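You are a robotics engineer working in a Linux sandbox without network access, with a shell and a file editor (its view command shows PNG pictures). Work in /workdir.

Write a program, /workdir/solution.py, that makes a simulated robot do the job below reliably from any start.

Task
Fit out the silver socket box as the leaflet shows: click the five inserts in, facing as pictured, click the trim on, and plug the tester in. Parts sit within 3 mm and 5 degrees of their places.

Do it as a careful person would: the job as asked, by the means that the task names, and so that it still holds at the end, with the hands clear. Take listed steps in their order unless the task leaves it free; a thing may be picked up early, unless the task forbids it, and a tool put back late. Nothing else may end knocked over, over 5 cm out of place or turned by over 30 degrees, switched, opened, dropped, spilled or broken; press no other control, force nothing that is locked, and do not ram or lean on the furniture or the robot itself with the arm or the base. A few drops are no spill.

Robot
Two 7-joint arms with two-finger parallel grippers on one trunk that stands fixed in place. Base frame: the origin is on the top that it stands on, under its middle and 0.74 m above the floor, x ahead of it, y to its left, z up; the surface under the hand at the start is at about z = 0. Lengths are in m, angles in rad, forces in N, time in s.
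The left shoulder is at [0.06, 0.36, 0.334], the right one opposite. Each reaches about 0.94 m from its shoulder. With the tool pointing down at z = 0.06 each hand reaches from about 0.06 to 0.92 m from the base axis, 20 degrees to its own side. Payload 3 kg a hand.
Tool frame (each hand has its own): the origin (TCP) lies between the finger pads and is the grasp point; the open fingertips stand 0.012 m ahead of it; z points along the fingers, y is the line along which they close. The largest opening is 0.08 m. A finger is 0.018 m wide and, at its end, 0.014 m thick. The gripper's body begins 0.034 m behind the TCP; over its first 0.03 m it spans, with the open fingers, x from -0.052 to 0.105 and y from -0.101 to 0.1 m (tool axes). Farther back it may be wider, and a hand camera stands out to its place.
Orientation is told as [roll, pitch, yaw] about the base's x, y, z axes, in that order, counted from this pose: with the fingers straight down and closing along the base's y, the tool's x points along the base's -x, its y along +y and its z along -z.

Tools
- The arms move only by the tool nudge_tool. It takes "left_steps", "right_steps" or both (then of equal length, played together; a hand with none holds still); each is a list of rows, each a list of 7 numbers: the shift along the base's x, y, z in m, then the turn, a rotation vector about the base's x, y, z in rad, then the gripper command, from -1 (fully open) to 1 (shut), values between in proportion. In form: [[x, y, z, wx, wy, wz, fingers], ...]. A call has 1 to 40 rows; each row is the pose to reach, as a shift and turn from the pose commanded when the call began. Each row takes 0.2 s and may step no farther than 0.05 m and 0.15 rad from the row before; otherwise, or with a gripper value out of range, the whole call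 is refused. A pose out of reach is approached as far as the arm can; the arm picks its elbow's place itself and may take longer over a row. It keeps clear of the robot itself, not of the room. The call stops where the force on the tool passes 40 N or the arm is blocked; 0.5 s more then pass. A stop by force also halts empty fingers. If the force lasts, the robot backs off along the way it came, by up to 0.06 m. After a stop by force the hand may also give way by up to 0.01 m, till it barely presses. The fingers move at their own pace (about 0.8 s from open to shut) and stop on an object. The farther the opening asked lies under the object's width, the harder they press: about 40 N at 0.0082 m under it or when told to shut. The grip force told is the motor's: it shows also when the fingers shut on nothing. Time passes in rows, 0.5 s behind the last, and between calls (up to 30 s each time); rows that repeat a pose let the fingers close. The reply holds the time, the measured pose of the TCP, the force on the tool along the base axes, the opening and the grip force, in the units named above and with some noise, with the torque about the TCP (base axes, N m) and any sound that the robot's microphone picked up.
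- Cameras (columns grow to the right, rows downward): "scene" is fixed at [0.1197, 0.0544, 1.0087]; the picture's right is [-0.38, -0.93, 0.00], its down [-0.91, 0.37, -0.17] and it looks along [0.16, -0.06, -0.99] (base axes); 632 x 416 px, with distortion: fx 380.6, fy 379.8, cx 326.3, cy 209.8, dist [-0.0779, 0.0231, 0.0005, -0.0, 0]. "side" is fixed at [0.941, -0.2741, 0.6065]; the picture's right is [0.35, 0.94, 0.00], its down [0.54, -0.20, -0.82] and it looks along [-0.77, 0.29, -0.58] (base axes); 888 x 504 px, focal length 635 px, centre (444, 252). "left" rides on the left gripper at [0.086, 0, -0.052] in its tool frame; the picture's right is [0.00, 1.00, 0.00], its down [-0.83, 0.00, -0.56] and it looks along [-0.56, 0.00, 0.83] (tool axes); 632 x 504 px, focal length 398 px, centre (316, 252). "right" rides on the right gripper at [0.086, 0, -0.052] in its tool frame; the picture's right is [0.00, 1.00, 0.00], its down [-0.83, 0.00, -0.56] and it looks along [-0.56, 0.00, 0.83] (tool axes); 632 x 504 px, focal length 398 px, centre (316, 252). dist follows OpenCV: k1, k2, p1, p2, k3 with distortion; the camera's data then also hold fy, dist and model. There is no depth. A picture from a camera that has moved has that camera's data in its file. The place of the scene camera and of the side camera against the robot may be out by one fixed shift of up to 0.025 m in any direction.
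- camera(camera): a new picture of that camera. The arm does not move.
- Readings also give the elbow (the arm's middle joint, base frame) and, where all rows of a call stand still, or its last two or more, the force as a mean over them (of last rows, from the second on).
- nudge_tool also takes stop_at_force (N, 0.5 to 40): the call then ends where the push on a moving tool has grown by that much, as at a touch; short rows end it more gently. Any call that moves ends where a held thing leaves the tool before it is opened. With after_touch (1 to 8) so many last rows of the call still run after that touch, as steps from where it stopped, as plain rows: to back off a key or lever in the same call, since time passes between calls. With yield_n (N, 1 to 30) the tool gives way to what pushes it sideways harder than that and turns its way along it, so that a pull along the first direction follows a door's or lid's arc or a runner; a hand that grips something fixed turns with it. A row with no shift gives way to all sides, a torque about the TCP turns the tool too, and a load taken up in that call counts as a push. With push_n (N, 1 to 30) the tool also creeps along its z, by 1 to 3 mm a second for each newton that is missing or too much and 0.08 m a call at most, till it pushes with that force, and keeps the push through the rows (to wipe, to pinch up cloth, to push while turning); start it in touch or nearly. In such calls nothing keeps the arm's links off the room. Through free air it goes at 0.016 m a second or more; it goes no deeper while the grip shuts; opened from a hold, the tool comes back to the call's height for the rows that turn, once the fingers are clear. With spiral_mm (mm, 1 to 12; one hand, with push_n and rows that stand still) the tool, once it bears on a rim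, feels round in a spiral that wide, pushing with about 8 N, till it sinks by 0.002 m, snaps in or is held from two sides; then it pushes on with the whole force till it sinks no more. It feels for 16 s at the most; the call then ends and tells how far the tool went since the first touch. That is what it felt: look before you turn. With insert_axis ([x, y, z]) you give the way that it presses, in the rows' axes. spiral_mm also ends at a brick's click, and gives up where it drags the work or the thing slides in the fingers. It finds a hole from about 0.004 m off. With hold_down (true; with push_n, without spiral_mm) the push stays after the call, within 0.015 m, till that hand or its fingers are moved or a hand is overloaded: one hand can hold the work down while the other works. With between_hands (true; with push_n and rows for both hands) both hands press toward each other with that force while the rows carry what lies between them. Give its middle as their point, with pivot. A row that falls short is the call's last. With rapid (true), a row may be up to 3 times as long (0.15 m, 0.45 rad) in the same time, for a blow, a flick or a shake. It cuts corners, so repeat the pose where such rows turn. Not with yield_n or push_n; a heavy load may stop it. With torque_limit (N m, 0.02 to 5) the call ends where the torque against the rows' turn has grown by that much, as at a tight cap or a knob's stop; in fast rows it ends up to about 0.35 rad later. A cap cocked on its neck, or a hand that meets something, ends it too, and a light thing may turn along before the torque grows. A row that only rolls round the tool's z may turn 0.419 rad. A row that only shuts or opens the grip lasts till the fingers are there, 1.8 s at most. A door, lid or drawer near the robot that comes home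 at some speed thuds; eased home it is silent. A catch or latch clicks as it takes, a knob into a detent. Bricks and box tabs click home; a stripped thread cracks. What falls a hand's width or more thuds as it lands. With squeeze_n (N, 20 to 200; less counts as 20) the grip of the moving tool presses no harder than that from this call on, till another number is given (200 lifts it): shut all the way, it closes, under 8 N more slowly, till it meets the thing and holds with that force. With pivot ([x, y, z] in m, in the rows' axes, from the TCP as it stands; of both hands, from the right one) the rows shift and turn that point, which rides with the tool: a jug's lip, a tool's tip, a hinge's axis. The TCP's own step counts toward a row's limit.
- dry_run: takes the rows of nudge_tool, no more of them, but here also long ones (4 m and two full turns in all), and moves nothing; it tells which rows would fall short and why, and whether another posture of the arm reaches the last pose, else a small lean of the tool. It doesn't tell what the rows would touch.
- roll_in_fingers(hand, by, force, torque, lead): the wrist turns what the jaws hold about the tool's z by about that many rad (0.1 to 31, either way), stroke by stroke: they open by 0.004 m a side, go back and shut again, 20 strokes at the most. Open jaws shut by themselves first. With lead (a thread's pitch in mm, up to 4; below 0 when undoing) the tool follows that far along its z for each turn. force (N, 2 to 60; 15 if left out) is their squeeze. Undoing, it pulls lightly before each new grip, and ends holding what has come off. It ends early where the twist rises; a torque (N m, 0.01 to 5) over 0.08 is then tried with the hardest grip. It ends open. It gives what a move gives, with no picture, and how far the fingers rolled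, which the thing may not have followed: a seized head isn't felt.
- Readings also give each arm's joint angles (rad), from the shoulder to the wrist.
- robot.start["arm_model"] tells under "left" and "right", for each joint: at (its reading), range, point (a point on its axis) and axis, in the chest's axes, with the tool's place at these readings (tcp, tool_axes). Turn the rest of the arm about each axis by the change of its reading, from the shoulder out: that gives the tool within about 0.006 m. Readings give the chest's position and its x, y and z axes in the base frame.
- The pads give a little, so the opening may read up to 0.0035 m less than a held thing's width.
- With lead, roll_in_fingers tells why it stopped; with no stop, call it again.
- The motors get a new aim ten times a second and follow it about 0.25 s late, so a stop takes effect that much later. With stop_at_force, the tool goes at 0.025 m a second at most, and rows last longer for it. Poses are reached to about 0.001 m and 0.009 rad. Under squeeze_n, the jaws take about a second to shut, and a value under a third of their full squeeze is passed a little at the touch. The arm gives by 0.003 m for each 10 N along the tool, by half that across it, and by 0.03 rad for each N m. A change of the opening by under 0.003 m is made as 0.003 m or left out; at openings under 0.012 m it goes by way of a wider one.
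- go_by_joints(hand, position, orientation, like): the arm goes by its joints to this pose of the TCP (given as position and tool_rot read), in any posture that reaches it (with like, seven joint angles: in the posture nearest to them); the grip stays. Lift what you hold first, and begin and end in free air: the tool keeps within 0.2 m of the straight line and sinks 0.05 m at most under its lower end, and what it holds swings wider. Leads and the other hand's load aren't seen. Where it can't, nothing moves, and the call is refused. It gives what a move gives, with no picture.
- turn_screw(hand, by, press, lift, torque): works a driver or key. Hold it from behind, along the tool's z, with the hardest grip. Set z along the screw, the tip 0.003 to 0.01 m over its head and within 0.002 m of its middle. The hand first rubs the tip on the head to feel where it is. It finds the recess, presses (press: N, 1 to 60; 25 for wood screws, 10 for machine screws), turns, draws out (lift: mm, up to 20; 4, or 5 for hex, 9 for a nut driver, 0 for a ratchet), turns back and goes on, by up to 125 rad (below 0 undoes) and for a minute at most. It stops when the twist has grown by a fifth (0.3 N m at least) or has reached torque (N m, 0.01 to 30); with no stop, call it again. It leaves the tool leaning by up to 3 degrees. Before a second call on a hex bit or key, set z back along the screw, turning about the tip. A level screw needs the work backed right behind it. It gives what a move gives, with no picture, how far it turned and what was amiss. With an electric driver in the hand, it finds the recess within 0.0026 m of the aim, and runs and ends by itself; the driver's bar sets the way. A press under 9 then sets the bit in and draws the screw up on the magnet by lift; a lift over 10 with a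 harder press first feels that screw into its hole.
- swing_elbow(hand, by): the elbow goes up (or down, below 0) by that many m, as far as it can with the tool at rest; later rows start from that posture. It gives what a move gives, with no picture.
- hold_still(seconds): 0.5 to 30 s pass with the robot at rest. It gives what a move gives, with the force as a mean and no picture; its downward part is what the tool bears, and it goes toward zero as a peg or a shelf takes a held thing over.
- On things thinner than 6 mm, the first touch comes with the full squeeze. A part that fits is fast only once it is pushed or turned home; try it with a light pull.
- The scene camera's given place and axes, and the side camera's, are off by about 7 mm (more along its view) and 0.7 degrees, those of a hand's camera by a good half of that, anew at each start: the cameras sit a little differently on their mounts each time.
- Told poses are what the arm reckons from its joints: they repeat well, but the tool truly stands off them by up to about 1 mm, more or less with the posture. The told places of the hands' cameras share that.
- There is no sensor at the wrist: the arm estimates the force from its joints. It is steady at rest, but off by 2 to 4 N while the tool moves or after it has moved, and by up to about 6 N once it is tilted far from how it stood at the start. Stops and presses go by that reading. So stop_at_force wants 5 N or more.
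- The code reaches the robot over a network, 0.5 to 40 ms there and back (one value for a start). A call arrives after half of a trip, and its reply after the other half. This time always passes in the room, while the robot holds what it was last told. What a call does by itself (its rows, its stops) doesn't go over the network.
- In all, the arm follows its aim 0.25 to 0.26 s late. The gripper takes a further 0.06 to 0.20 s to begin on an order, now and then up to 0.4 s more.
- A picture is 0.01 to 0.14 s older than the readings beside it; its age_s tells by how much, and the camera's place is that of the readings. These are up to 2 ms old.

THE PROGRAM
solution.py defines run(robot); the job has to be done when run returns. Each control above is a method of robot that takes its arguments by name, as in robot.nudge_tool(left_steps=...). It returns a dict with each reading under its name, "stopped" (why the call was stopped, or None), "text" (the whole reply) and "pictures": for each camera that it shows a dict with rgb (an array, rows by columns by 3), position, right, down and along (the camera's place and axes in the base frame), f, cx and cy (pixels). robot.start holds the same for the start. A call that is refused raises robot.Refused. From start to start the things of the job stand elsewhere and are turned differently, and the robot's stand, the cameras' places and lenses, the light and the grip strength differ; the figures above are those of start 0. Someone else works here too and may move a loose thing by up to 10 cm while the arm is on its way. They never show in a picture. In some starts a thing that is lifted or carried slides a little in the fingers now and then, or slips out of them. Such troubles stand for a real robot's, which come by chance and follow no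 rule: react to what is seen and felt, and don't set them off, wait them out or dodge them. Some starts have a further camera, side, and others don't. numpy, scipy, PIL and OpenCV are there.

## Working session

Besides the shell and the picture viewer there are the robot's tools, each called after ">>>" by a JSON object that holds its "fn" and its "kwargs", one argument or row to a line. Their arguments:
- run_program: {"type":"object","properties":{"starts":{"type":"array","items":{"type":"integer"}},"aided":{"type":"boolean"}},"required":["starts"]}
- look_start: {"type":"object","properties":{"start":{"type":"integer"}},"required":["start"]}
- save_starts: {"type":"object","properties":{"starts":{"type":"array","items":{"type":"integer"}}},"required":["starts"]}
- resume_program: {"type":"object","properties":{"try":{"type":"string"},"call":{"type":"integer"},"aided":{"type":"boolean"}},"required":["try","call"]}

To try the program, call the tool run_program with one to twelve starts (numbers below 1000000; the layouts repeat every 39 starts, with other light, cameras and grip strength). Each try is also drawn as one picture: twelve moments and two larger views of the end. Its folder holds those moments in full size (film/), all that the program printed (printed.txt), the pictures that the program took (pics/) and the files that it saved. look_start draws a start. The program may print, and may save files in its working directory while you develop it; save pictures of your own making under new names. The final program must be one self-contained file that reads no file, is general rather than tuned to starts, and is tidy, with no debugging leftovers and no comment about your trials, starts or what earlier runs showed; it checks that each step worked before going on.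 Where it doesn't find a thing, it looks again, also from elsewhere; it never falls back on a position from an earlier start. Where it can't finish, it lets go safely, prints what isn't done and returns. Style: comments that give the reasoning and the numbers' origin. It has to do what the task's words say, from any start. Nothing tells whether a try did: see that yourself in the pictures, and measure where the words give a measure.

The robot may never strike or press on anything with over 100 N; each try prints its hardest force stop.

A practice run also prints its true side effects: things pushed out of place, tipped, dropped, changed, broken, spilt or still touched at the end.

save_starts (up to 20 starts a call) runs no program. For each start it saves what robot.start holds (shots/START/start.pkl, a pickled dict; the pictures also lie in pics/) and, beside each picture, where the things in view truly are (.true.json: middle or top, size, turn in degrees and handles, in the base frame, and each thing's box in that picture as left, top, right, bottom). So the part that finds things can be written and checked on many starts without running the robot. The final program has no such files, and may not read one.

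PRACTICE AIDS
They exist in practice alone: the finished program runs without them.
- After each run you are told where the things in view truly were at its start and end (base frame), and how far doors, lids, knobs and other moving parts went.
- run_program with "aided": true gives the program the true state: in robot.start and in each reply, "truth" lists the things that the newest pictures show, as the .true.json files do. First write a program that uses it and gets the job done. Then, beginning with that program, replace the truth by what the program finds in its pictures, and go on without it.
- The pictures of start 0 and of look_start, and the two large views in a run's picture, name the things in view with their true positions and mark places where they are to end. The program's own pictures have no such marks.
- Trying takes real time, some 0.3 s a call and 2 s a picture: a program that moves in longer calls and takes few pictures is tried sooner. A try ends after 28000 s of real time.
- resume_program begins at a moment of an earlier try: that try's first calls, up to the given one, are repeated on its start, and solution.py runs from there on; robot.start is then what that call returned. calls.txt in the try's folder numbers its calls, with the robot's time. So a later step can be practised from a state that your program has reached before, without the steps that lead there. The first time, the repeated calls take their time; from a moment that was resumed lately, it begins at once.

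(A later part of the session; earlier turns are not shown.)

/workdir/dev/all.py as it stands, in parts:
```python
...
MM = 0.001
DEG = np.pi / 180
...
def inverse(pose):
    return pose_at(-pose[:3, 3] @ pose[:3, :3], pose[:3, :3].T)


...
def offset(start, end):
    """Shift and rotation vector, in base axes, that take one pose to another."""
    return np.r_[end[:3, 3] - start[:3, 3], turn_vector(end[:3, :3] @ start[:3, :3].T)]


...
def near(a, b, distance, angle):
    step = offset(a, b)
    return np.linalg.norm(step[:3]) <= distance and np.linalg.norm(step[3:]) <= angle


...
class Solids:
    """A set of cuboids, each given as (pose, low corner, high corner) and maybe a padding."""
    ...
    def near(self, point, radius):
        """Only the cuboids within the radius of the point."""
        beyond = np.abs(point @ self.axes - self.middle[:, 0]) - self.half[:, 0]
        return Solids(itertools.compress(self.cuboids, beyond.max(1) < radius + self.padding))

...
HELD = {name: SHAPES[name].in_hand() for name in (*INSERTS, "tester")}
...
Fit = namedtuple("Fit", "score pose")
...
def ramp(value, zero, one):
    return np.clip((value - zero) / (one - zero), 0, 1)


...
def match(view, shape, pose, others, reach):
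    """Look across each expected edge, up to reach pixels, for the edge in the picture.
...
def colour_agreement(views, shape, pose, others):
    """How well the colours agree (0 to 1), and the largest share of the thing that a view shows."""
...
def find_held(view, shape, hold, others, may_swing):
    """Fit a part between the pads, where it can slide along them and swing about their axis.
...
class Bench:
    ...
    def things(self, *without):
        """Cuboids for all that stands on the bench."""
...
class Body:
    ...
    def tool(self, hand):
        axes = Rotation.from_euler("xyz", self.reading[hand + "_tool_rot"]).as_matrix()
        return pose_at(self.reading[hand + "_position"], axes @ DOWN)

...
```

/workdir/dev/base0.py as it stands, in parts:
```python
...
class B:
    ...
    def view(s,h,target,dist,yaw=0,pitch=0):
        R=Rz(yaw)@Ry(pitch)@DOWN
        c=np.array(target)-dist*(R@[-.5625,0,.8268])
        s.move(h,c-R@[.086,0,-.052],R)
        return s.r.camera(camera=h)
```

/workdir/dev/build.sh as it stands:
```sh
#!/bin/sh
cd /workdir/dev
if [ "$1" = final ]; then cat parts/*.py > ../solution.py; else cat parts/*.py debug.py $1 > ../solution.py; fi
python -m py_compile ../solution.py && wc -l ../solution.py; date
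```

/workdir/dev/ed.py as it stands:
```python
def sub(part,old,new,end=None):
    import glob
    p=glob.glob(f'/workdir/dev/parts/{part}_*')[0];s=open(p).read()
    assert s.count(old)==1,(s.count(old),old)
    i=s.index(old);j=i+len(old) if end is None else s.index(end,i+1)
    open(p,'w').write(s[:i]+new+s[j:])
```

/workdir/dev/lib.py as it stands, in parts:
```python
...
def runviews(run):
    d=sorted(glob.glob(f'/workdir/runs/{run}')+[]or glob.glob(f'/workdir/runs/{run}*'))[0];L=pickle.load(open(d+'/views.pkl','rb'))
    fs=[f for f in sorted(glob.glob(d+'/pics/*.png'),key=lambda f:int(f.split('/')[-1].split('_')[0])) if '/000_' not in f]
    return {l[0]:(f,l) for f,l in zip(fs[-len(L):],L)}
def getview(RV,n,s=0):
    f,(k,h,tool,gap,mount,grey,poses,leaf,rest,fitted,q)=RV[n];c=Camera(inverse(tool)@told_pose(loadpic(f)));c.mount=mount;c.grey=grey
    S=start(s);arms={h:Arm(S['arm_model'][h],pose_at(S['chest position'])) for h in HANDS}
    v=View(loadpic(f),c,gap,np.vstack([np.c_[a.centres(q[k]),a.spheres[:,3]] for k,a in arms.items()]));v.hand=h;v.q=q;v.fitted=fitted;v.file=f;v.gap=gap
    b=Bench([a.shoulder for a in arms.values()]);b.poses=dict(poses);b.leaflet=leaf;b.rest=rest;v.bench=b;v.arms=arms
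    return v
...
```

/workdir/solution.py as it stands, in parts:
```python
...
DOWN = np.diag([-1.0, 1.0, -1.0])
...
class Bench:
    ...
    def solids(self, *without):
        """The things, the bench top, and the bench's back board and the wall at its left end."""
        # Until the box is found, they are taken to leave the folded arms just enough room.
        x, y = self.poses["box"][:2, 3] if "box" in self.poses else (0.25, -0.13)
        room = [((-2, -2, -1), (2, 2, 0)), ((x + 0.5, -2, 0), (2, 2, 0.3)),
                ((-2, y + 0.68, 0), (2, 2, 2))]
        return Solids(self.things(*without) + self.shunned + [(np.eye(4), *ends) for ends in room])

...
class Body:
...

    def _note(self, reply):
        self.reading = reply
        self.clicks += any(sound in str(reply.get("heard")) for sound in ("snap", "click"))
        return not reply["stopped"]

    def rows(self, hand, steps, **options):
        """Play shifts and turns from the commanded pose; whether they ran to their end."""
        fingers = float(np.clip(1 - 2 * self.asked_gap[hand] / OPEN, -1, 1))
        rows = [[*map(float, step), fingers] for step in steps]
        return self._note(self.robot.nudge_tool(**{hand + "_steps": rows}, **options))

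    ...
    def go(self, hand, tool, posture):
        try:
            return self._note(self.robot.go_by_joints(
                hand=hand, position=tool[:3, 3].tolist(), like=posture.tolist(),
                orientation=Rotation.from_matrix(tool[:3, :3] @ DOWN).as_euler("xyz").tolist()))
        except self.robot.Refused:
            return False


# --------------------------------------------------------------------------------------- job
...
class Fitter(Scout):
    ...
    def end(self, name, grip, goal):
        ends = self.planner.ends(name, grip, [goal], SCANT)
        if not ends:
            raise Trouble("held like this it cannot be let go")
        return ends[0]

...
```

View /workdir/v/a.png

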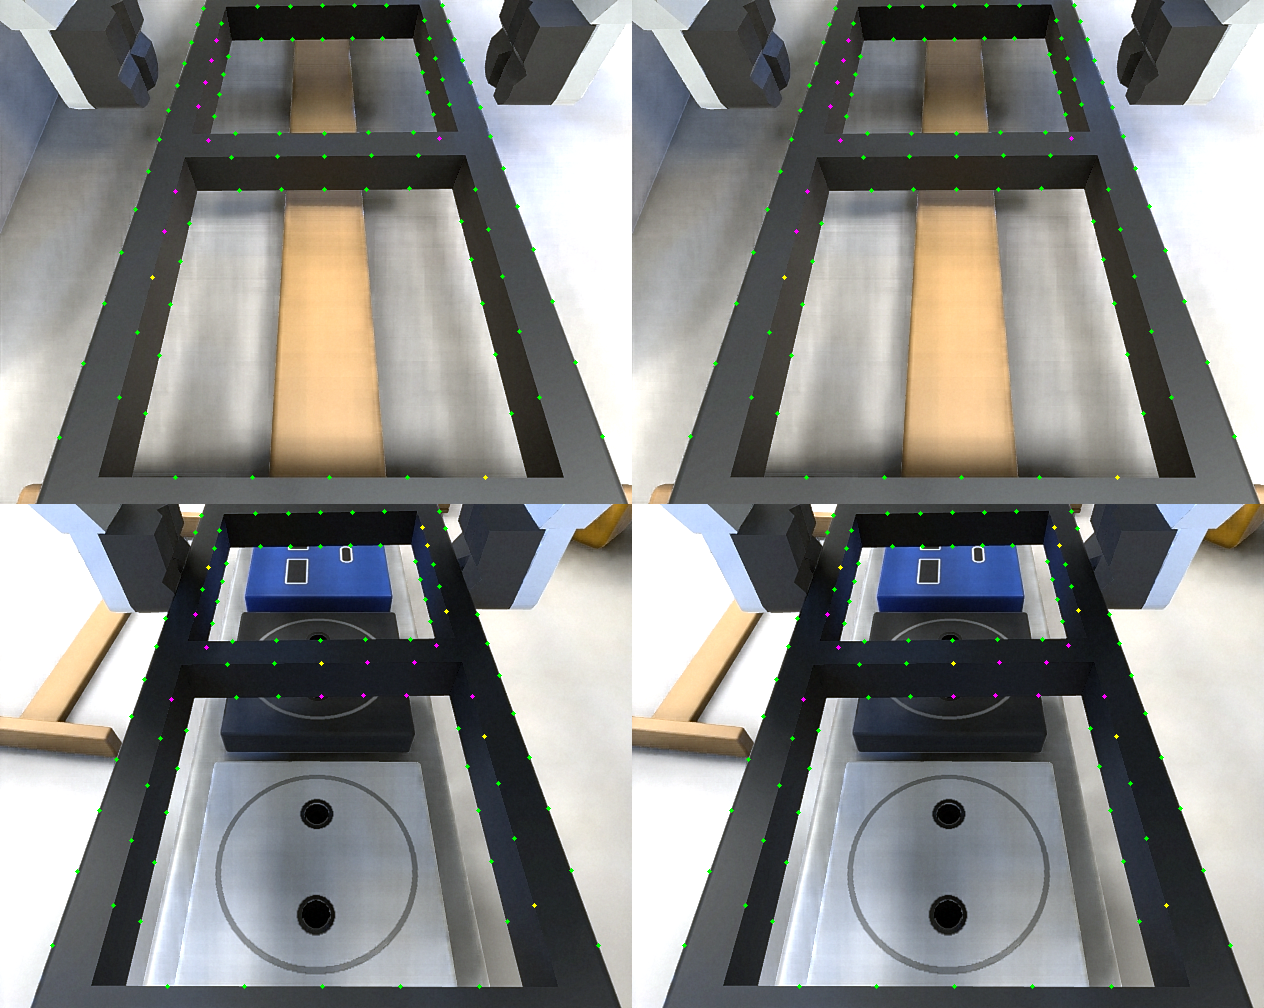

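```bash
cd /workdir/dev && cat ed.py && cat > e.py <<'E'
from ed import sub
sub('c','''def agreement(views, shape, pose, others=(), error=0.6 * MM):
    """How well outline, details and colours agree with the pictures (0 to 1)."""''',
'''def agreement(views, shape, pose, others=(), error=0.6 * MM, enough=0.4):
    """How well outline, details and colours agree with the pictures (0 to 1).

    A full score also needs enough of the thing in view."""''')
sub('c','''    return hits @ weight / (weight.sum() + 2) * np.sqrt(colours) * ramp(share, 0.1, 0.4)''',
'''    return hits @ weight / (weight.sum() + 2) * np.sqrt(colours) * ramp(share, enough / 4, enough)''')
sub('c','''        return Fit(agreement([view], shape, pose, others, 0.25 * MM), pose)''',
'''        # Only a third of the trim is in view: a pose must not win by showing more of it.
        return Fit(agreement([view], shape, pose, others, 0.25 * MM, enough=0.25), pose)''')
E
python e.py && cat > y2.py <<'E'
from lib import *
import re,sys
for d in sorted(glob.glob('/workdir/runs/04[134]_*'))[int(sys.argv[1])::2]:
    run=d.split('/')[-1];RV=runviews(run);out=[];hold=None;pose=None
    for l in open(d+'/log.txt'):
        m=re.match(r'  #(\d+) camera',l)
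        if m: n=int(m[1])
        if l.startswith(('next_move','make_room','=====')): hold=None
        m=re.match(r'find_held trim +(\d\.\d+) +d\[(.*?)\]',l)
        if m:
            v=getview(RV,n);held=hold is not None
            if not held: hold=inverse(v.bench.poses['trim'])@v.tool
            others=Solids(v.bench.things('trim')).near(v.tool[:3,3],.1).cuboids
            f=find_held(v,HELD['trim'],hold,others,held);dd=offset(inverse(hold),inverse(v.tool)@f.pose)
            sh=colour_agreement([v],HELD['trim'],f.pose,others)[1]
            if f.score>.35: hold=inverse(f.pose)@v.tool
            out.append(f'{m[1]}>{f.score:.2f} s{sh:.2f} x{dd[0]*1e3:.1f} z{dd[2]*1e3:.1f}'+(f' SW{dd[4]/DEG:.1f}' if abs(dd[4])>.005 else ''))
    print(run,*out,sep=' | ',flush=True)
E
(python y2.py 0 > o1.txt 2>&1 & python y2.py 1 > o2.txt 2>&1; wait); cat o1.txt o2.txt | sort
```

```text
def sub(part,old,new,end=None):
    import glob
    p=glob.glob(f'/workdir/dev/parts/{part}_*')[0];s=open(p).read()
    assert s.count(old)==1,(s.count(old),old)
    i=s.index(old);j=i+len(old) if end is None else s.index(end,i+1)
    open(p,'w').write(s[:i]+new+s[j:])
041_start117 | 0.87>0.87 s0.59 x0.1 z0.2 | 0.88>0.88 s0.59 x-0.0 z0.0 | 0.85>0.87 s0.59 x-0.1 z0.0
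041_start119 | 0.81>0.82 s0.57 x-0.3 z0.3 | 0.82>0.83 s0.57 x-0.1 z0.1 | 0.82>0.82 s0.57 x-0.0 z0.0
041_start124 | 0.76>0.75 s0.56 x0.2 z0.6 | 0.81>0.81 s0.56 x0.0 z0.2 | 0.77>0.77 s0.56 x0.0 z0.0
041_start128 | 0.83>0.86 s0.49 x0.2 z-0.1 | 0.87>0.89 s0.49 x-0.1 z0.2 | 0.81>0.82 s0.49 x-0.0 z-0.0
041_start129 | 0.63>0.67 s0.55 x0.5 z0.0 | 0.73>0.75 s0.55 x0.1 z0.0 | 0.69>0.71 s0.55 x-0.0 z0.0
041_start130 | 0.83>0.83 s0.54 x-0.2 z-0.2 | 0.85>0.85 s0.54 x0.1 z0.1 | 0.86>0.86 s0.54 x-0.0 z0.0
041_start131 | 0.34>0.71 s0.22 x-0.2 z0.0 | 0.21>0.44 s0.22 x0.6 z-0.3 | 0.89>0.89 s0.40 x0.0 z-0.1 | 0.94>0.95 s0.40 x-0.0 z-0.1 | 0.81>0.82 s0.56 x-0.0 z0.2 | 0.86>0.88 s0.56 x0.1 z0.1 | 0.84>0.85 s0.56 x0.0 z-0.0
041_start132 | 0.81>0.81 s0.57 x-0.3 z0.0 | 0.92>0.93 s0.57 x0.0 z-0.1 | 0.87>0.88 s0.57 x-0.0 z-0.0
041_start133 | 0.77>0.85 s0.55 x-0.2 z-0.4 | 0.89>0.88 s0.55 x-0.1 z0.2 | 0.86>0.85 s0.55 x0.0 z-0.0
041_start134 | 0.83>0.83 s0.55 x0.2 z-0.3 | 0.85>0.85 s0.55 x-0.2 z0.4 | 0.80>0.80 s0.55 x-0.0 z-0.0
041_start135 | 0.83>0.86 s0.59 x0.0 z-0.4 | 0.85>0.85 s0.59 x-0.0 z-0.0 | 0.85>0.84 s0.59 x0.0 z-0.0
041_start136 | 0.84>0.84 s0.58 x0.1 z0.5 | 0.83>0.82 s0.58 x-0.1 z-0.4 | 0.81>0.80 s0.58 x-0.0 z0.0
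043_start137 | 0.86>0.87 s0.58 x0.1 z0.2 | 0.92>0.91 s0.58 x-0.3 z-0.1 | 0.87>0.86 s0.58 x-0.0 z-0.0
043_start138 | 0.85>0.87 s0.55 x0.3 z0.3 | 0.85>0.86 s0.55 x-0.1 z0.1 | 0.79>0.80 s0.55 x0.0 z-0.0
043_start139 | 0.79>0.80 s0.56 x-0.2 z0.6 | 0.85>0.84 s0.56 x0.0 z0.1 | 0.82>0.83 s0.56 x-0.0 z0.0
043_start140 | 0.82>0.83 s0.57 x-0.2 z0.4 | 0.89>0.87 s0.57 x-0.0 z0.1 | 0.85>0.83 s0.57 x0.0 z-0.0
043_start141 | 0.85>0.88 s0.53 x0.1 z-0.1 | 0.85>0.86 s0.53 x0.3 z0.4 | 0.90>0.91 s0.53 x0.0 z0.0
043_start142 | 0.84>0.84 s0.56 x0.2 z-0.4 | 0.87>0.88 s0.56 x0.1 z0.4 | 0.82>0.82 s0.56 x-0.0 z0.0
043_start143 | 0.82>0.82 s0.56 x-0.3 z0.1 | 0.82>0.82 s0.56 x-0.0 z0.1 | 0.82>0.82 s0.56 x-0.0 z0.0
043_start144 | 0.81>0.81 s0.57 x0.1 z-0.0 | 0.87>0.85 s0.57 x0.1 z0.4 | 0.81>0.80 s0.57 x-0.0 z0.0
043_start3900 | 0.78>0.83 s0.57 x0.2 z0.3 | 0.85>0.82 s0.57 x-0.7 z-0.1 | 0.80>0.77 s0.57 x-0.0 z0.0
043_start3901 | 0.74>0.74 s0.56 x-0.2 z0.5 | 0.76>0.77 s0.56 x-0.1 z-0.0 | 0.79>0.80 s0.56 x0.0 z0.0
043_start3902 | 0.84>0.85 s0.55 x0.3 z0.3 | 0.89>0.89 s0.55 x-0.0 z0.0 | 0.81>0.81 s0.55 x-0.0 z0.0
043_start3903 | 0.75>0.75 s0.57 x0.2 z-0.1 | 0.83>0.83 s0.57 x0.0 z0.0 | 0.84>0.84 s0.57 x-0.0 z0.0
044_start3904 | 0.76>0.77 s0.55 x0.5 z0.9 | 0.76>0.78 s0.69 x0.4 z0.1 | 0.78>0.78 s0.42 x0.6 z-0.1 | 0.89>0.89 s0.46 x-0.3 z4.9 | 0.80>0.80 s0.55 x0.2 z0.9 | 0.80>0.81 s0.55 x-0.1 z1.0 | 0.81>0.81 s0.55 x-0.1 z0.0 | 0.80>0.80 s0.55 x-0.0 z-0.0
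044_start3905 | 0.66>0.85 s0.32 x-0.1 z0.0 | 0.61>0.85 s0.33 x-0.1 z-0.0 | 0.58>0.80 s0.33 x-0.1 z-0.1 | 0.55>0.75 s0.33 x0.0 z-0.0 | 0.52>0.69 s0.33 x0.0 z-0.0 | 0.57>0.70 s0.33 x0.0 z-0.0 | 0.51>0.71 s0.32 x-0.0 z-0.1 | 0.59>0.69 s0.32 x-0.0 z-0.0 | 0.87>0.89 s0.48 x0.2 z-0.0 | 0.67>0.66 s0.48 x-0.1 z0.1 | 0.71>0.71 s0.48 x0.0 z-0.0
044_start3906 | 0.82>0.83 s0.50 x0.3 z-0.3 | 0.86>0.86 s0.50 x-0.0 z0.0 | 0.87>0.87 s0.50 x-0.0 z0.0
044_start3907 | 0.69>0.69 s0.59 x0.6 z0.8 | 0.76>0.76 s0.59 x0.3 z0.1 SW-0.5 | 0.77>0.76 s0.59 x-0.0 z0.0
044_start3908 | 0.81>0.84 s0.55 x0.1 z-0.1 | 0.84>0.87 s0.55 x0.0 z-0.1 | 0.78>0.80 s0.55 x0.0 z0.0
044_start3909 | 0.84>0.84 s0.56 x-0.2 z0.2 | 0.74>0.75 s0.58 x0.1 z0.1 | 0.76>0.76 s0.58 x-0.0 z0.0
044_start3910 | 0.91>0.91 s0.57 x-0.0 z-0.1 | 0.88>0.88 s0.57 x0.3 z0.4 | 0.83>0.83 s0.57 x0.0 z0.0
044_start3911 | 0.79>0.79 s0.47 x0.1 z-0.0 | 0.69>0.67 s0.47 x0.0 z0.1 | 0.74>0.73 s0.47 x-0.0 z0.0
044_start3912 | 0.85>0.89 s0.55 x-0.5 z0.6 | 0.82>0.84 s0.57 x0.1 z0.2 | 0.79>0.80 s0.57 x-0.0 z-0.0
044_start3913 | 0.83>0.82 s0.54 x0.0 z0.2 | 0.84>0.86 s0.57 x0.3 z0.3 | 0.82>0.78 s0.57 x-0.2 z0.5 | 0.83>0.79 s0.57 x-0.0 z0.0
044_start3914 | 0.25>0.53 s0.17 x0.0 z0.2 | 0.93>0.95 s0.40 x0.1 z-0.0 | 0.83>0.87 s0.56 x-0.1 z0.0 | 0.84>0.87 s0.56 x0.2 z0.2 | 0.79>0.82 s0.56 x-0.0 z0.0
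044_start3915 | 0.79>0.81 s0.39 x-0.6 z0.6 | 0.87>0.88 s0.39 x0.0 z-0.3 | 0.83>0.85 s0.39 x0.0 z0.0
```

```bash
cd /workdir && awk 'length>100' dev/parts/*.py; sh dev/build.sh
```

```text
2258 ../solution.py
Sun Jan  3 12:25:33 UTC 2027
```

>>> {"fn": "run_program", "kwargs": {
  "starts": [3916,3917,3918,3919,3920,3921,3922,3923,3924,3925,3926,3927]
}}

```text
start 3916: the program ran to its end; ended at 516 s after 256 calls; force stops 0; side effects: none; picture: runs/045_start3916/film.png
truly, at the start (base frame, m): red breaker insert middle [0.418, -0.192, 0.019], turned 93.0 degrees; white socket insert middle [0.224, 0.347, 0.019], turned 122.0 degrees; black socket insert middle [0.106, -0.031, 0.019], turned -54.0 degrees; blue charger insert middle [0.281, 0.266, 0.019], turned 172.0 degrees; green network insert middle [0.19, 0.236, 0.019], turned -74.0 degrees; black trim frame middle [0.388, 0.045, 0.016], turned -108.0 degrees; yellow socket tester middle [0.293, -0.253, 0.018], turned 141.0 degrees; socket box leaflet middle [0.594, 0.074, 0.133], turned -93.0 degrees; trim rest middle [0.388, 0.045, 0.006], turned -108.0 degrees; tester stand middle [0.195, -0.195, 0.013], turned -90.0 degrees
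truly, at the end (base frame, m): red breaker insert middle [0.25, 0.129, 0.031], turned -90.0 degrees; white socket insert middle [0.25, 0.077, 0.031], turned 90.0 degrees; black socket insert middle [0.25, 0.025, 0.031], turned -90.0 degrees; blue charger insert middle [0.25, -0.027, 0.031], turned -90.0 degrees; green network insert middle [0.25, -0.079, 0.031], turned -90.0 degrees; black trim frame middle [0.25, 0.025, 0.046], turned -90.0 degrees; yellow socket tester middle [0.25, 0.077, 0.059], turned -90.0 degrees
All parts are fitted.

start 3917: the program ran to its end; ended at 549 s after 268 calls; force stops 0; side effects: none; picture: runs/045_start3917/film.png
truly, at the start (base frame, m): red breaker insert middle [0.234, -0.138, 0.019], turned 97.0 degrees; white socket insert middle [0.2, 0.147, 0.019], turned 178.0 degrees; black socket insert middle [0.44, -0.355, 0.019], turned -136.0 degrees; blue charger insert middle [0.267, 0.176, 0.019], turned -174.0 degrees; green network insert middle [0.424, 0.275, 0.019], turned -106.0 degrees; black trim frame middle [0.403, -0.108, 0.016], turned -100.0 degrees; yellow socket tester middle [0.194, 0.025, 0.018], turned 76.0 degrees; socket box leaflet middle [0.6, 0.004, 0.133], turned -91.0 degrees; trim rest middle [0.403, -0.108, 0.006], turned -100.0 degrees; tester stand middle [0.245, -0.245, 0.013], turned -90.0 degrees
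truly, at the end (base frame, m): red breaker insert middle [0.3, 0.079, 0.031], turned -90.0 degrees; white socket insert middle [0.3, 0.027, 0.031], turned 90.0 degrees; black socket insert middle [0.3, -0.025, 0.031], turned -90.0 degrees; blue charger insert middle [0.3, -0.077, 0.031], turned -90.0 degrees; green network insert middle [0.3, -0.129, 0.031], turned -90.0 degrees; black trim frame middle [0.3, -0.025, 0.046], turned -90.0 degrees; yellow socket tester middle [0.3, 0.027, 0.059], turned -90.0 degrees
All parts are fitted.

start 3918: the program ran to its end; ended at 552 s after 271 calls; force stops 0; side effects: none; picture: runs/045_start3918/film.png
truly, at the start (base frame, m): red breaker insert middle [0.226, -0.278, 0.019], turned -124.0 degrees; white socket insert middle [0.107, 0.116, 0.019], turned -76.0 degrees; black socket insert middle [0.411, -0.131, 0.019], turned -3.0 degrees; blue charger insert middle [0.219, 0.325, 0.019], turned 57.0 degrees; green network insert middle [0.333, 0.426, 0.019], turned 93.0 degrees; black trim frame middle [0.394, 0.153, 0.016], turned -88.0 degrees; yellow socket tester middle [0.16, -0.098, 0.018], turned -108.0 degrees; socket box leaflet middle [0.661, 0.024, 0.133], turned -85.0 degrees; trim rest middle [0.394, 0.153, 0.006], turned -88.0 degrees; tester stand middle [0.245, -0.145, 0.013], turned -90.0 degrees
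truly, at the end (base frame, m): red breaker insert middle [0.3, 0.179, 0.031], turned -90.0 degrees; white socket insert middle [0.3, 0.127, 0.031], turned -90.0 degrees; black socket insert middle [0.3, 0.075, 0.031], turned 90.0 degrees; blue charger insert middle [0.3, 0.023, 0.031], turned -90.0 degrees; green network insert middle [0.3, -0.029, 0.031], turned -90.0 degrees; black trim frame middle [0.3, 0.075, 0.046], turned -90.0 degrees; yellow socket tester middle [0.3, 0.127, 0.059], turned -90.0 degrees
green insert: things do not lie as they did
green insert: things do not lie as they did
All parts are fitted.

start 3919: the program ran to its end; ended at 576 s after 289 calls; force stops 0; side effects: none; picture: runs/045_start3919/film.png
truly, at the start (base frame, m): red breaker insert middle [0.235, -0.035, 0.019], turned -108.0 degrees; white socket insert middle [0.154, 0.102, 0.019], turned -56.0 degrees; black socket insert middle [0.216, -0.236, 0.019], turned 169.0 degrees; blue charger insert middle [0.204, 0.251, 0.019], turned -4.0 degrees; green network insert middle [0.281, 0.361, 0.019], turned 121.0 degrees; black trim frame middle [0.441, 0.104, 0.016], turned -84.0 degrees; yellow socket tester middle [0.134, -0.136, 0.018], turned -37.0 degrees; socket box leaflet middle [0.617, 0.116, 0.133], turned -91.0 degrees; trim rest middle [0.441, 0.104, 0.006], turned -84.0 degrees
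truly, at the end (base frame, m): red breaker insert middle [0.3, 0.179, 0.031], turned -90.0 degrees; white socket insert middle [0.3, 0.127, 0.031], turned -90.0 degrees; black socket insert middle [0.3, 0.075, 0.031], turned 90.0 degrees; blue charger insert middle [0.3, 0.023, 0.031], turned -90.0 degrees; green network insert middle [0.3, -0.029, 0.031], turned -90.0 degrees; black trim frame middle [0.3, 0.075, 0.046], turned -90.0 degrees; yellow socket tester middle [0.3, 0.127, 0.059], turned -90.0 degrees
blue insert: things do not lie as they did
blue insert: things do not lie as they did
All parts are fitted.

start 3920: the program ran to its end; ended at 541 s after 265 calls; force stops 0; side effects: none; picture: runs/045_start3920/film.png
truly, at the start (base frame, m): red breaker insert middle [0.111, -0.195, 0.019], turned 121.0 degrees; white socket insert middle [0.079, 0.121, 0.019], turned 135.0 degrees; black socket insert middle [0.332, -0.269, 0.019], turned -82.0 degrees; blue charger insert middle [0.248, 0.142, 0.019], turned -70.0 degrees; green network insert middle [0.302, 0.214, 0.019], turned -98.0 degrees; black trim frame middle [0.399, 0.01, 0.016], turned -81.0 degrees; yellow socket tester middle [0.261, -0.46, 0.018], turned 167.0 degrees; socket box leaflet middle [0.569, 0.057, 0.133], turned -88.0 degrees; trim rest middle [0.399, 0.01, 0.006], turned -81.0 degrees; tester stand middle [0.245, -0.245, 0.013], turned -90.0 degrees
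truly, at the end (base frame, m): red breaker insert middle [0.3, 0.079, 0.031], turned -90.0 degrees; white socket insert middle [0.3, 0.027, 0.031], turned 90.0 degrees; black socket insert middle [0.3, -0.025, 0.031], turned -90.0 degrees; blue charger insert middle [0.3, -0.077, 0.031], turned -90.0 degrees; green network insert middle [0.3, -0.129, 0.031], turned -90.0 degrees; black trim frame middle [0.3, -0.025, 0.046], turned -90.0 degrees; yellow socket tester middle [0.3, 0.027, 0.059], turned -90.0 degrees
red insert: it left the fingers
All parts are fitted.

start 3921: the program ran to its end; ended at 575 s after 286 calls; force stops 0; side effects: none; picture: runs/045_start3921/film.png
truly, at the start (base frame, m): red breaker insert middle [0.182, -0.017, 0.019], turned -20.0 degrees; white socket insert middle [0.209, 0.454, 0.019], turned 46.0 degrees; black socket insert middle [0.441, -0.143, 0.019], turned -152.0 degrees; blue charger insert middle [0.299, 0.349, 0.019], turned -170.0 degrees; green network insert middle [0.386, 0.273, 0.019], turned 86.0 degrees; black trim frame middle [0.359, 0.026, 0.016], turned -87.0 degrees; yellow socket tester middle [0.337, -0.24, 0.018], turned -31.0 degrees; socket box leaflet middle [0.622, 0.031, 0.133], turned -85.0 degrees; keypad lock leaflet middle [0.9, -0.175, 0.133], turned 90.0 degrees; trim rest middle [0.359, 0.026, 0.006], turned -87.0 degrees
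truly, at the end (base frame, m): red breaker insert middle [0.25, 0.129, 0.031], turned -90.0 degrees; white socket insert middle [0.25, 0.077, 0.031], turned -90.0 degrees; black socket insert middle [0.25, 0.025, 0.031], turned -90.0 degrees; blue charger insert middle [0.25, -0.027, 0.031], turned -90.0 degrees; green network insert middle [0.25, -0.079, 0.031], turned -90.0 degrees; black trim frame middle [0.25, 0.025, 0.046], turned -90.0 degrees; yellow socket tester middle [0.25, 0.077, 0.059], turned -90.0 degrees
blue insert: things do not lie as they did
trim: it left the fingers
All parts are fitted.

start 3922: the program ran to its end; ended at 568 s after 267 calls; force stops 0; side effects: none; picture: runs/045_start3922/film.png
truly, at the start (base frame, m): red breaker insert middle [0.147, -0.071, 0.019], turned 90.0 degrees; white socket insert middle [0.138, 0.038, 0.019], turned -51.0 degrees; black socket insert middle [0.471, -0.212, 0.019], turned -40.0 degrees; blue charger insert middle [0.161, 0.153, 0.019], turned 145.0 degrees; green network insert middle [0.396, 0.306, 0.019], turned -61.0 degrees; black trim frame middle [0.393, 0.084, 0.016], turned -98.0 degrees; yellow socket tester middle [0.245, 0.027, 0.018], turned -21.0 degrees; socket box leaflet middle [0.668, 0.18, 0.133], turned -97.0 degrees; trim rest middle [0.393, 0.084, 0.006], turned -98.0 degrees
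truly, at the end (base frame, m): red breaker insert middle [0.3, 0.229, 0.031], turned -90.0 degrees; white socket insert middle [0.3, 0.177, 0.031], turned -90.0 degrees; black socket insert middle [0.3, 0.125, 0.031], turned -90.0 degrees; blue charger insert middle [0.3, 0.073, 0.031], turned -90.0 degrees; green network insert middle [0.3, 0.021, 0.031], turned -90.0 degrees; black trim frame middle [0.3, 0.125, 0.046], turned -90.0 degrees; yellow socket tester middle [0.3, 0.177, 0.06], turned -90.0 degrees
All parts are fitted.

start 3923: the program ran to its end; ended at 563 s after 270 calls; force stops 0; side effects: none; picture: runs/045_start3923/film.png
truly, at the start (base frame, m): red breaker insert middle [0.187, 0.009, 0.019], turned 133.0 degrees; white socket insert middle [0.088, 0.107, 0.019], turned -124.0 degrees; black socket insert middle [0.361, -0.243, 0.019], turned 154.0 degrees; blue charger insert middle [0.211, 0.337, 0.019], turned -101.0 degrees; green network insert middle [0.13, 0.212, 0.019], turned 13.0 degrees; black trim frame middle [0.363, 0.029, 0.016], turned -87.0 degrees; yellow socket tester middle [0.457, 0.019, 0.018], turned -54.0 degrees; socket box leaflet middle [0.606, -0.025, 0.133], turned -92.0 degrees; trim rest middle [0.363, 0.029, 0.006], turned -87.0 degrees; tester stand middle [0.195, -0.195, 0.013], turned -90.0 degrees
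truly, at the end (base frame, m): red breaker insert middle [0.25, 0.129, 0.031], turned -90.0 degrees; white socket insert middle [0.25, 0.077, 0.031], turned -90.0 degrees; black socket insert middle [0.25, 0.025, 0.031], turned 90.0 degrees; blue charger insert middle [0.25, -0.027, 0.031], turned -90.0 degrees; green network insert middle [0.25, -0.079, 0.031], turned -90.0 degrees; black trim frame middle [0.25, 0.025, 0.046], turned -90.0 degrees; yellow socket tester middle [0.25, 0.077, 0.059], turned -90.0 degrees
green insert: no way to carry it
All parts are fitted.

start 3924: the program ran to its end; ended at 554 s after 273 calls; force stops 0; side effects: none; picture: runs/045_start3924/film.png
truly, at the start (base frame, m): red breaker insert middle [0.321, -0.312, 0.019], turned 90.0 degrees; white socket insert middle [0.204, 0.005, 0.019], turned 9.0 degrees; black socket insert middle [0.416, -0.399, 0.019], turned -177.0 degrees; blue charger insert middle [0.378, 0.236, 0.019], turned 2.0 degrees; green network insert middle [0.188, 0.259, 0.019], turned -26.0 degrees; black trim frame middle [0.384, -0.134, 0.016], turned -87.0 degrees; yellow socket tester middle [0.234, -0.124, 0.018], turned -166.0 degrees; socket box leaflet middle [0.682, 0.059, 0.133], turned -87.0 degrees; trim rest middle [0.384, -0.134, 0.006], turned -87.0 degrees; tester stand middle [0.245, -0.245, 0.013], turned -90.0 degrees
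truly, at the end (base frame, m): red breaker insert middle [0.3, 0.079, 0.031], turned -90.0 degrees; white socket insert middle [0.3, 0.027, 0.031], turned 90.0 degrees; black socket insert middle [0.3, -0.025, 0.031], turned -90.0 degrees; blue charger insert middle [0.3, -0.077, 0.031], turned -90.0 degrees; green network insert middle [0.3, -0.129, 0.031], turned -90.0 degrees; black trim frame middle [0.3, -0.025, 0.046], turned -90.0 degrees; yellow socket tester middle [0.3, 0.027, 0.059], turned -90.0 degrees
green insert: it cannot be made out between the fingers
All parts are fitted.

start 3925: the program ran to its end; ended at 593 s after 276 calls; force stops 0; side effects: none; picture: runs/045_start3925/film.png
truly, at the start (base frame, m): red breaker insert middle [0.129, -0.1, 0.019], turned 104.0 degrees; white socket insert middle [0.367, 0.384, 0.019], turned 125.0 degrees; black socket insert middle [0.483, -0.157, 0.019], turned -83.0 degrees; blue charger insert middle [0.457, 0.424, 0.019], turned 159.0 degrees; green network insert middle [0.181, 0.197, 0.019], turned -109.0 degrees; black trim frame middle [0.396, 0.179, 0.016], turned -86.0 degrees; yellow socket tester middle [0.203, 0.037, 0.018], turned 97.0 degrees; socket box leaflet middle [0.635, 0.226, 0.133], turned -94.0 degrees; trim rest middle [0.396, 0.179, 0.006], turned -86.0 degrees; keypad lock leaflet middle [0.95, -0.025, 0.133], turned 90.0 degrees
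truly, at the end (base frame, m): red breaker insert middle [0.3, 0.279, 0.031], turned -90.0 degrees; white socket insert middle [0.3, 0.227, 0.031], turned 90.0 degrees; black socket insert middle [0.3, 0.175, 0.031], turned -90.0 degrees; blue charger insert middle [0.3, 0.123, 0.031], turned -90.0 degrees; green network insert middle [0.3, 0.071, 0.031], turned -90.0 degrees; black trim frame middle [0.3, 0.175, 0.046], turned -90.0 degrees; yellow socket tester middle [0.3, 0.227, 0.059], turned -90.0 degrees
tester: it left the fingers
tester: things do not lie as they did
All parts are fitted.

start 3926: the program ran to its end; ended at 609 s after 294 calls; force stops 0; side effects: none; picture: runs/045_start3926/film.png
truly, at the start (base frame, m): red breaker insert middle [0.162, -0.232, 0.019], turned 29.0 degrees; white socket insert middle [0.144, 0.102, 0.019], turned 59.0 degrees; black socket insert middle [0.356, -0.176, 0.019], turned -136.0 degrees; blue charger insert middle [0.451, 0.333, 0.019], turned -160.0 degrees; green network insert middle [0.222, 0.27, 0.019], turned -133.0 degrees; black trim frame middle [0.439, 0.013, 0.016], turned -99.0 degrees; yellow socket tester middle [0.241, -0.331, 0.018], turned 137.0 degrees; socket box leaflet middle [0.647, 0.003, 0.133], turned -87.0 degrees; trim rest middle [0.439, 0.013, 0.006], turned -99.0 degrees
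truly, at the end (base frame, m): red breaker insert middle [0.3, 0.179, 0.031], turned -90.0 degrees; white socket insert middle [0.3, 0.127, 0.031], turned 90.0 degrees; black socket insert middle [0.3, 0.075, 0.031], turned -90.0 degrees; blue charger insert middle [0.3, 0.023, 0.031], turned -90.0 degrees; green network insert middle [0.3, -0.029, 0.031], turned -90.0 degrees; black trim frame middle [0.3, 0.075, 0.046], turned -90.0 degrees; yellow socket tester middle [0.3, 0.127, 0.059], turned -90.0 degrees
red insert: held like this it cannot be let go
red insert: things do not lie as they did
red insert: things do not lie as they did
trim: it left the fingers
trim: it left the fingers
All parts are fitted.

start 3927: the program ran to its end; ended at 595 s after 288 calls; force stops 0; side effects: none; picture: runs/045_start3927/film.png
truly, at the start (base frame, m): red breaker insert middle [0.204, -0.039, 0.019], turned -141.0 degrees; white socket insert middle [0.147, -0.2, 0.019], turned -5.0 degrees; black socket insert middle [0.353, -0.431, 0.019], turned 19.0 degrees; blue charger insert middle [0.491, 0.16, 0.019], turned -87.0 degrees; green network insert middle [0.231, 0.239, 0.019], turned 168.0 degrees; black trim frame middle [0.44, -0.169, 0.016], turned -80.0 degrees; yellow socket tester middle [0.25, -0.296, 0.026], turned -31.0 degrees; socket box leaflet middle [0.646, -0.124, 0.133], turned -99.0 degrees; trim rest middle [0.44, -0.169, 0.006], turned -80.0 degrees; tester stand middle [0.245, -0.345, 0.013], turned -90.0 degrees
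truly, at the end (base frame, m): red breaker insert middle [0.3, -0.021, 0.031], turned -90.0 degrees; white socket insert middle [0.3, -0.073, 0.031], turned -90.0 degrees; black socket insert middle [0.3, -0.125, 0.031], turned 90.0 degrees; blue charger insert middle [0.3, -0.177, 0.031], turned -90.0 degrees; green network insert middle [0.3, -0.229, 0.031], turned -90.0 degrees; black trim frame middle [0.3, -0.125, 0.046], turned -90.0 degrees; yellow socket tester middle [0.3, -0.073, 0.059], turned 90.0 degrees; tester stand middle [0.245, -0.346, 0.013], turned -90.0 degrees
blue insert: it left the fingers
All parts are fitted.
```

```bash
cd /workdir && grep -c HEARD runs/045_*/log.txt; tail -32 runs/045_start3922/log.txt | grep -v ' camera ' | sed 's/  */ /g' | cut -c1-230
```

```text
runs/045_start3916/log.txt:7
runs/045_start3917/log.txt:7
runs/045_start3918/log.txt:7
runs/045_start3919/log.txt:7
runs/045_start3920/log.txt:7
runs/045_start3921/log.txt:7
runs/045_start3922/log.txt:7
runs/045_start3923/log.txt:7
runs/045_start3924/log.txt:7
runs/045_start3925/log.txt:7
runs/045_start3926/log.txt:7
runs/045_start3927/log.txt:7
box_in [ 0.1 0.6 0.1 -0.3 -0. -0.2] (0.0s)
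 #245 t523 nudge l [302.9 176.4 95. ] [ 0.5 -54.9 178.8] F [ 0.4 0. -2.6] gap 39.9 
 #246 t524 nudge l [302.9 177.7 94.9] [ 0.5 -55. 178.9] F [ 0.5 -0.1 -3. ] gap 39.9 
 #247 t528 nudge l [303.3 177.1 77.9] [ 0.5 -55.2 179.3] F [-0.8 -1.4 -2.3] gap 39.9 stopped in row 18 (left hand): the force on the tool changed by as much as was asked; the commanded pose now lies on the row's line, as far along
 #248 t529 nudge l [303.3 177. 77.9] [ 0.5 -55.2 178.8] F [-1.2 -1.7 -1.9] gap 48.1 
 #249 t532 nudge l [352.8 177.2 112.5] [ 0.5 -55.2 178.8] F [ 0.7 -0.5 -2.2] gap 48.1 
 #250 t537 go_by l [370.3 360.7 438.1] [ 0. -0.4 0. ] F [ 0.8 -1. 0.6] gap 48.1 dq 0.01
 #251 t538 go_by r [ 473.4 -121.1 322.2] [-11.3 4.9 42.5] F [ 0.3 -2. 0.1] gap 43.3 dq 0.02
 #252 t540 go_by r [300.2 176.8 143.9] [ 0.2 0.1 89.6] F [ 0.8 -0.7 0.9] gap 43.3 dq 0.01
 #253 t542 nudge r [300.1 176.6 143.8] [ 0.2 0.1 89.6] F [1.1 0. 0.9] gap 80.0 
box_in [-0.2 -0.7 0. 0.1 -0. 0.1] (0.0s)
refit tester 0.97 [300.2 176.6 74.2 0.1 0.2 90.1] d[ -0.1 0.1 5.7 -0.1 -0.4 -179.5] (0.1s)
refit tester 0.97 [300.2 176.6 74.2 -0.1 -0.3 -89.9] d[-0.1 0.1 -0.1 -0.3 0.1 0.5] (0.1s)
find_seated tester 0.97 [300.2 176.6 74.3 0. -0. -90.3] d[-0. 0. 5.8 -0. -0. 0. ] (0.2s)
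 #255 t544 nudge r [300.1 176.6 143.7] [ 0.2 0.1 89.6] F [1.1 0. 0.9] gap 44.1 
 #256 t545 nudge r [300. 175.7 119.7] [-0.2 -0.2 90.1] F [-0.6 1.4 0.8] gap 44.1 
 #257 t548 nudge r [300.2 175.2 84.1] [-0.1 -0.1 89.5] F [ 0.9 -0.2 0.8] gap 44.1 
 #258 t550 nudge r [300.2 175.2 84.1] [-0.2 -0.1 89.7] F [ 0.9 -0.1 0.9] gap 36.1 
 #259 t554 nudge r [300.3 176. 83. ] [-0.2 0. 89.9] F [-2.9 -9.4 22.9] gap 35.9 
 #260 t557 nudge r [300. 176.4 79.4] [-0.3 -0.1 90. ] F [ 0.2 -0.3 1.9] gap 35.9 stopped in row 11 (right hand): the force on the tool changed by as much as was asked; the commanded pose now lies on the row's line, as far along as
 #261 t558 nudge r [300. 176.4 79.3] [-0.3 -0.1 89.5] F [ 0.4 -0.2 2.2] gap 44.1 
 #262 t561 nudge r [299.5 175.3 139.4] [-0.3 -0.1 89.5] F [-0.6 1.3 -1.3] gap 44.1 
 #263 t562 go_by r [300.5 173.4 157.9] [ 0.1 4.4 89.9] F [ 0.4 0.1 -2.6] gap 44.1 dq 0.00
 #264 t564 nudge r [300.5 173.4 157.9] [ 0.1 4.4 89.9] F [ 0.4 0.1 -2.7] gap 80.0 
box_in [-0.5 -0.2 0. 0.1 -0. 0.2] (0.0s)
refit tester 0.97 [300.3 177.5 69. -0.1 -1.3 -89.9] d[ 0. 1. 0.5 -1.3 0.1 0.5] (0.1s)
refit tester 0.97 [300.3 177.5 69.1 -0.1 -1.3 -89.9] d[ 0.1 1. -5.2 -1.3 0.1 0.4] (0.1s)
find_seated tester 0.96 [300.4 176.8 70.4 0. -0. -90.3] d[ 0.1 0.2 1.9 -0. -0. 0. ] (0.2s)
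 #266 t566 go_by r [ 467.6 -121. 331.8] [-10.8 6.3 42.4] F [ 0.5 1.6 -0.2] gap 80.0 dq 0.02
 #267 t568 go_by r [ 370. -360.1 438.7] [ 0.1 -0.2 0.1] F [ 1. -0.1 -0.8] gap 80.0 dq 0.00
```

```bash
cd /workdir/dev && cp -r parts parts_v7 && cat > e.py <<'E'
from ed import sub
sub('f','''    def _note(self, reply):''','''    def _use(self, control, **arguments):
        """Call a control and note its reply; whether it ran to its end."""
        try:
            self.reading = reply = control(**arguments)
        except self.robot.Refused:
            return False
''','''        self.clicks +=''')
sub('f','''self._note(self.robot.nudge_tool(**{hand + "_steps": rows}, **options))''',
 '''self._use(self.robot.nudge_tool, **{hand + "_steps": rows}, **options)''')
sub('f','''        try:
            return self._note(self.robot.go_by_joints(
                hand=hand, position=tool[:3, 3].tolist(), like=posture.tolist(),
                orientation=Rotation.from_matrix(tool[:3, :3] @ DOWN).as_euler("xyz").tolist()))
        except self.robot.Refused:
            return False
''','''        angles = Rotation.from_matrix(tool[:3, :3] @ DOWN).as_euler("xyz")
        return self._use(self.robot.go_by_joints, hand=hand, position=tool[:3, 3].tolist(),
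                         orientation=angles.tolist(), like=posture.tolist())
''')
sub('e','''        # Until the box is found, they are taken''','''        # They stand 0.5 m and 0.68 m from the box, which is screwed to the bench. Until that is
        # found, they are taken to leave the folded arms just enough room.
        back, wall = 0.75, 0.55
        if "box" in self.poses:
            back, wall = self.poses["box"][:2, 3] + (0.5, 0.68)
        room = [((-2, -2, -1), (2, 2, 0)), ((back, -2, 0), (2, 2, 0.3)), ((-2, wall, 0), (2, 2, 2))]
''','''        return Solids(self.things(*without) + self.shunned''')
E
python e.py && diff -r parts parts_v7; cd .. && sh dev/build.sh final && python dev/unused.py; awk 'length>100' solution.py; grep -n "open(\|truth\|pickle\|imwrite\|log\b" solution.py; grep -n "print(" solution.py
```

```text
diff -r parts/e_plan.py parts_v7/e_plan.py
70,75c70,73
<         # They stand 0.5 m and 0.68 m from the box, which is screwed to the bench. Until that is
<         # found, they are taken to leave the folded arms just enough room.
<         back, wall = 0.75, 0.55
<         if "box" in self.poses:
<             back, wall = self.poses["box"][:2, 3] + (0.5, 0.68)
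<         room = [((-2, -2, -1), (2, 2, 0)), ((back, -2, 0), (2, 2, 0.3)), ((-2, wall, 0), (2, 2, 2))]
---
>         # Until the box is found, they are taken to leave the folded arms just enough room.
>         x, y = self.poses["box"][:2, 3] if "box" in self.poses else (0.25, -0.13)
>         room = [((-2, -2, -1), (2, 2, 0)), ((x + 0.5, -2, 0), (2, 2, 0.3)),
>                 ((-2, y + 0.68, 0), (2, 2, 2))]
diff -r parts/f_body.py parts_v7/f_body.py
43,48c43,44
<     def _use(self, control, **arguments):
<         """Call a control and note its reply; whether it ran to its end."""
<         try:
<             self.reading = reply = control(**arguments)
<         except self.robot.Refused:
<             return False
---
>     def _note(self, reply):
>         self.reading = reply
56c52
<         return self._use(self.robot.nudge_tool, **{hand + "_steps": rows}, **options)
---
>         return self._note(self.robot.nudge_tool(**{hand + "_steps": rows}, **options))
121,123c117,122
<         angles = Rotation.from_matrix(tool[:3, :3] @ DOWN).as_euler("xyz")
<         return self._use(self.robot.go_by_joints, hand=hand, position=tool[:3, 3].tolist(),
<                          orientation=angles.tolist(), like=posture.tolist())
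---
>         try:
>             return self._note(self.robot.go_by_joints(
>                 hand=hand, position=tool[:3, 3].tolist(), like=posture.tolist(),
>                 orientation=Rotation.from_matrix(tool[:3, :3] @ DOWN).as_euler("xyz").tolist()))
>         except self.robot.Refused:
>             return False
2199 ../solution.py
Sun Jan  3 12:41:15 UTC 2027
unused def run
811:        grey = np.log(view.rgb.mean(2) + 0.05)
1921:                print(f"{name}: {trouble}")
2192:        print(f"Stopped: {trouble}.")
2197:            print(f"Not parked: {trouble}.")
2199:    print("Not fitted: " + ", ".join(missing) if missing else "All parts are fitted.")
```

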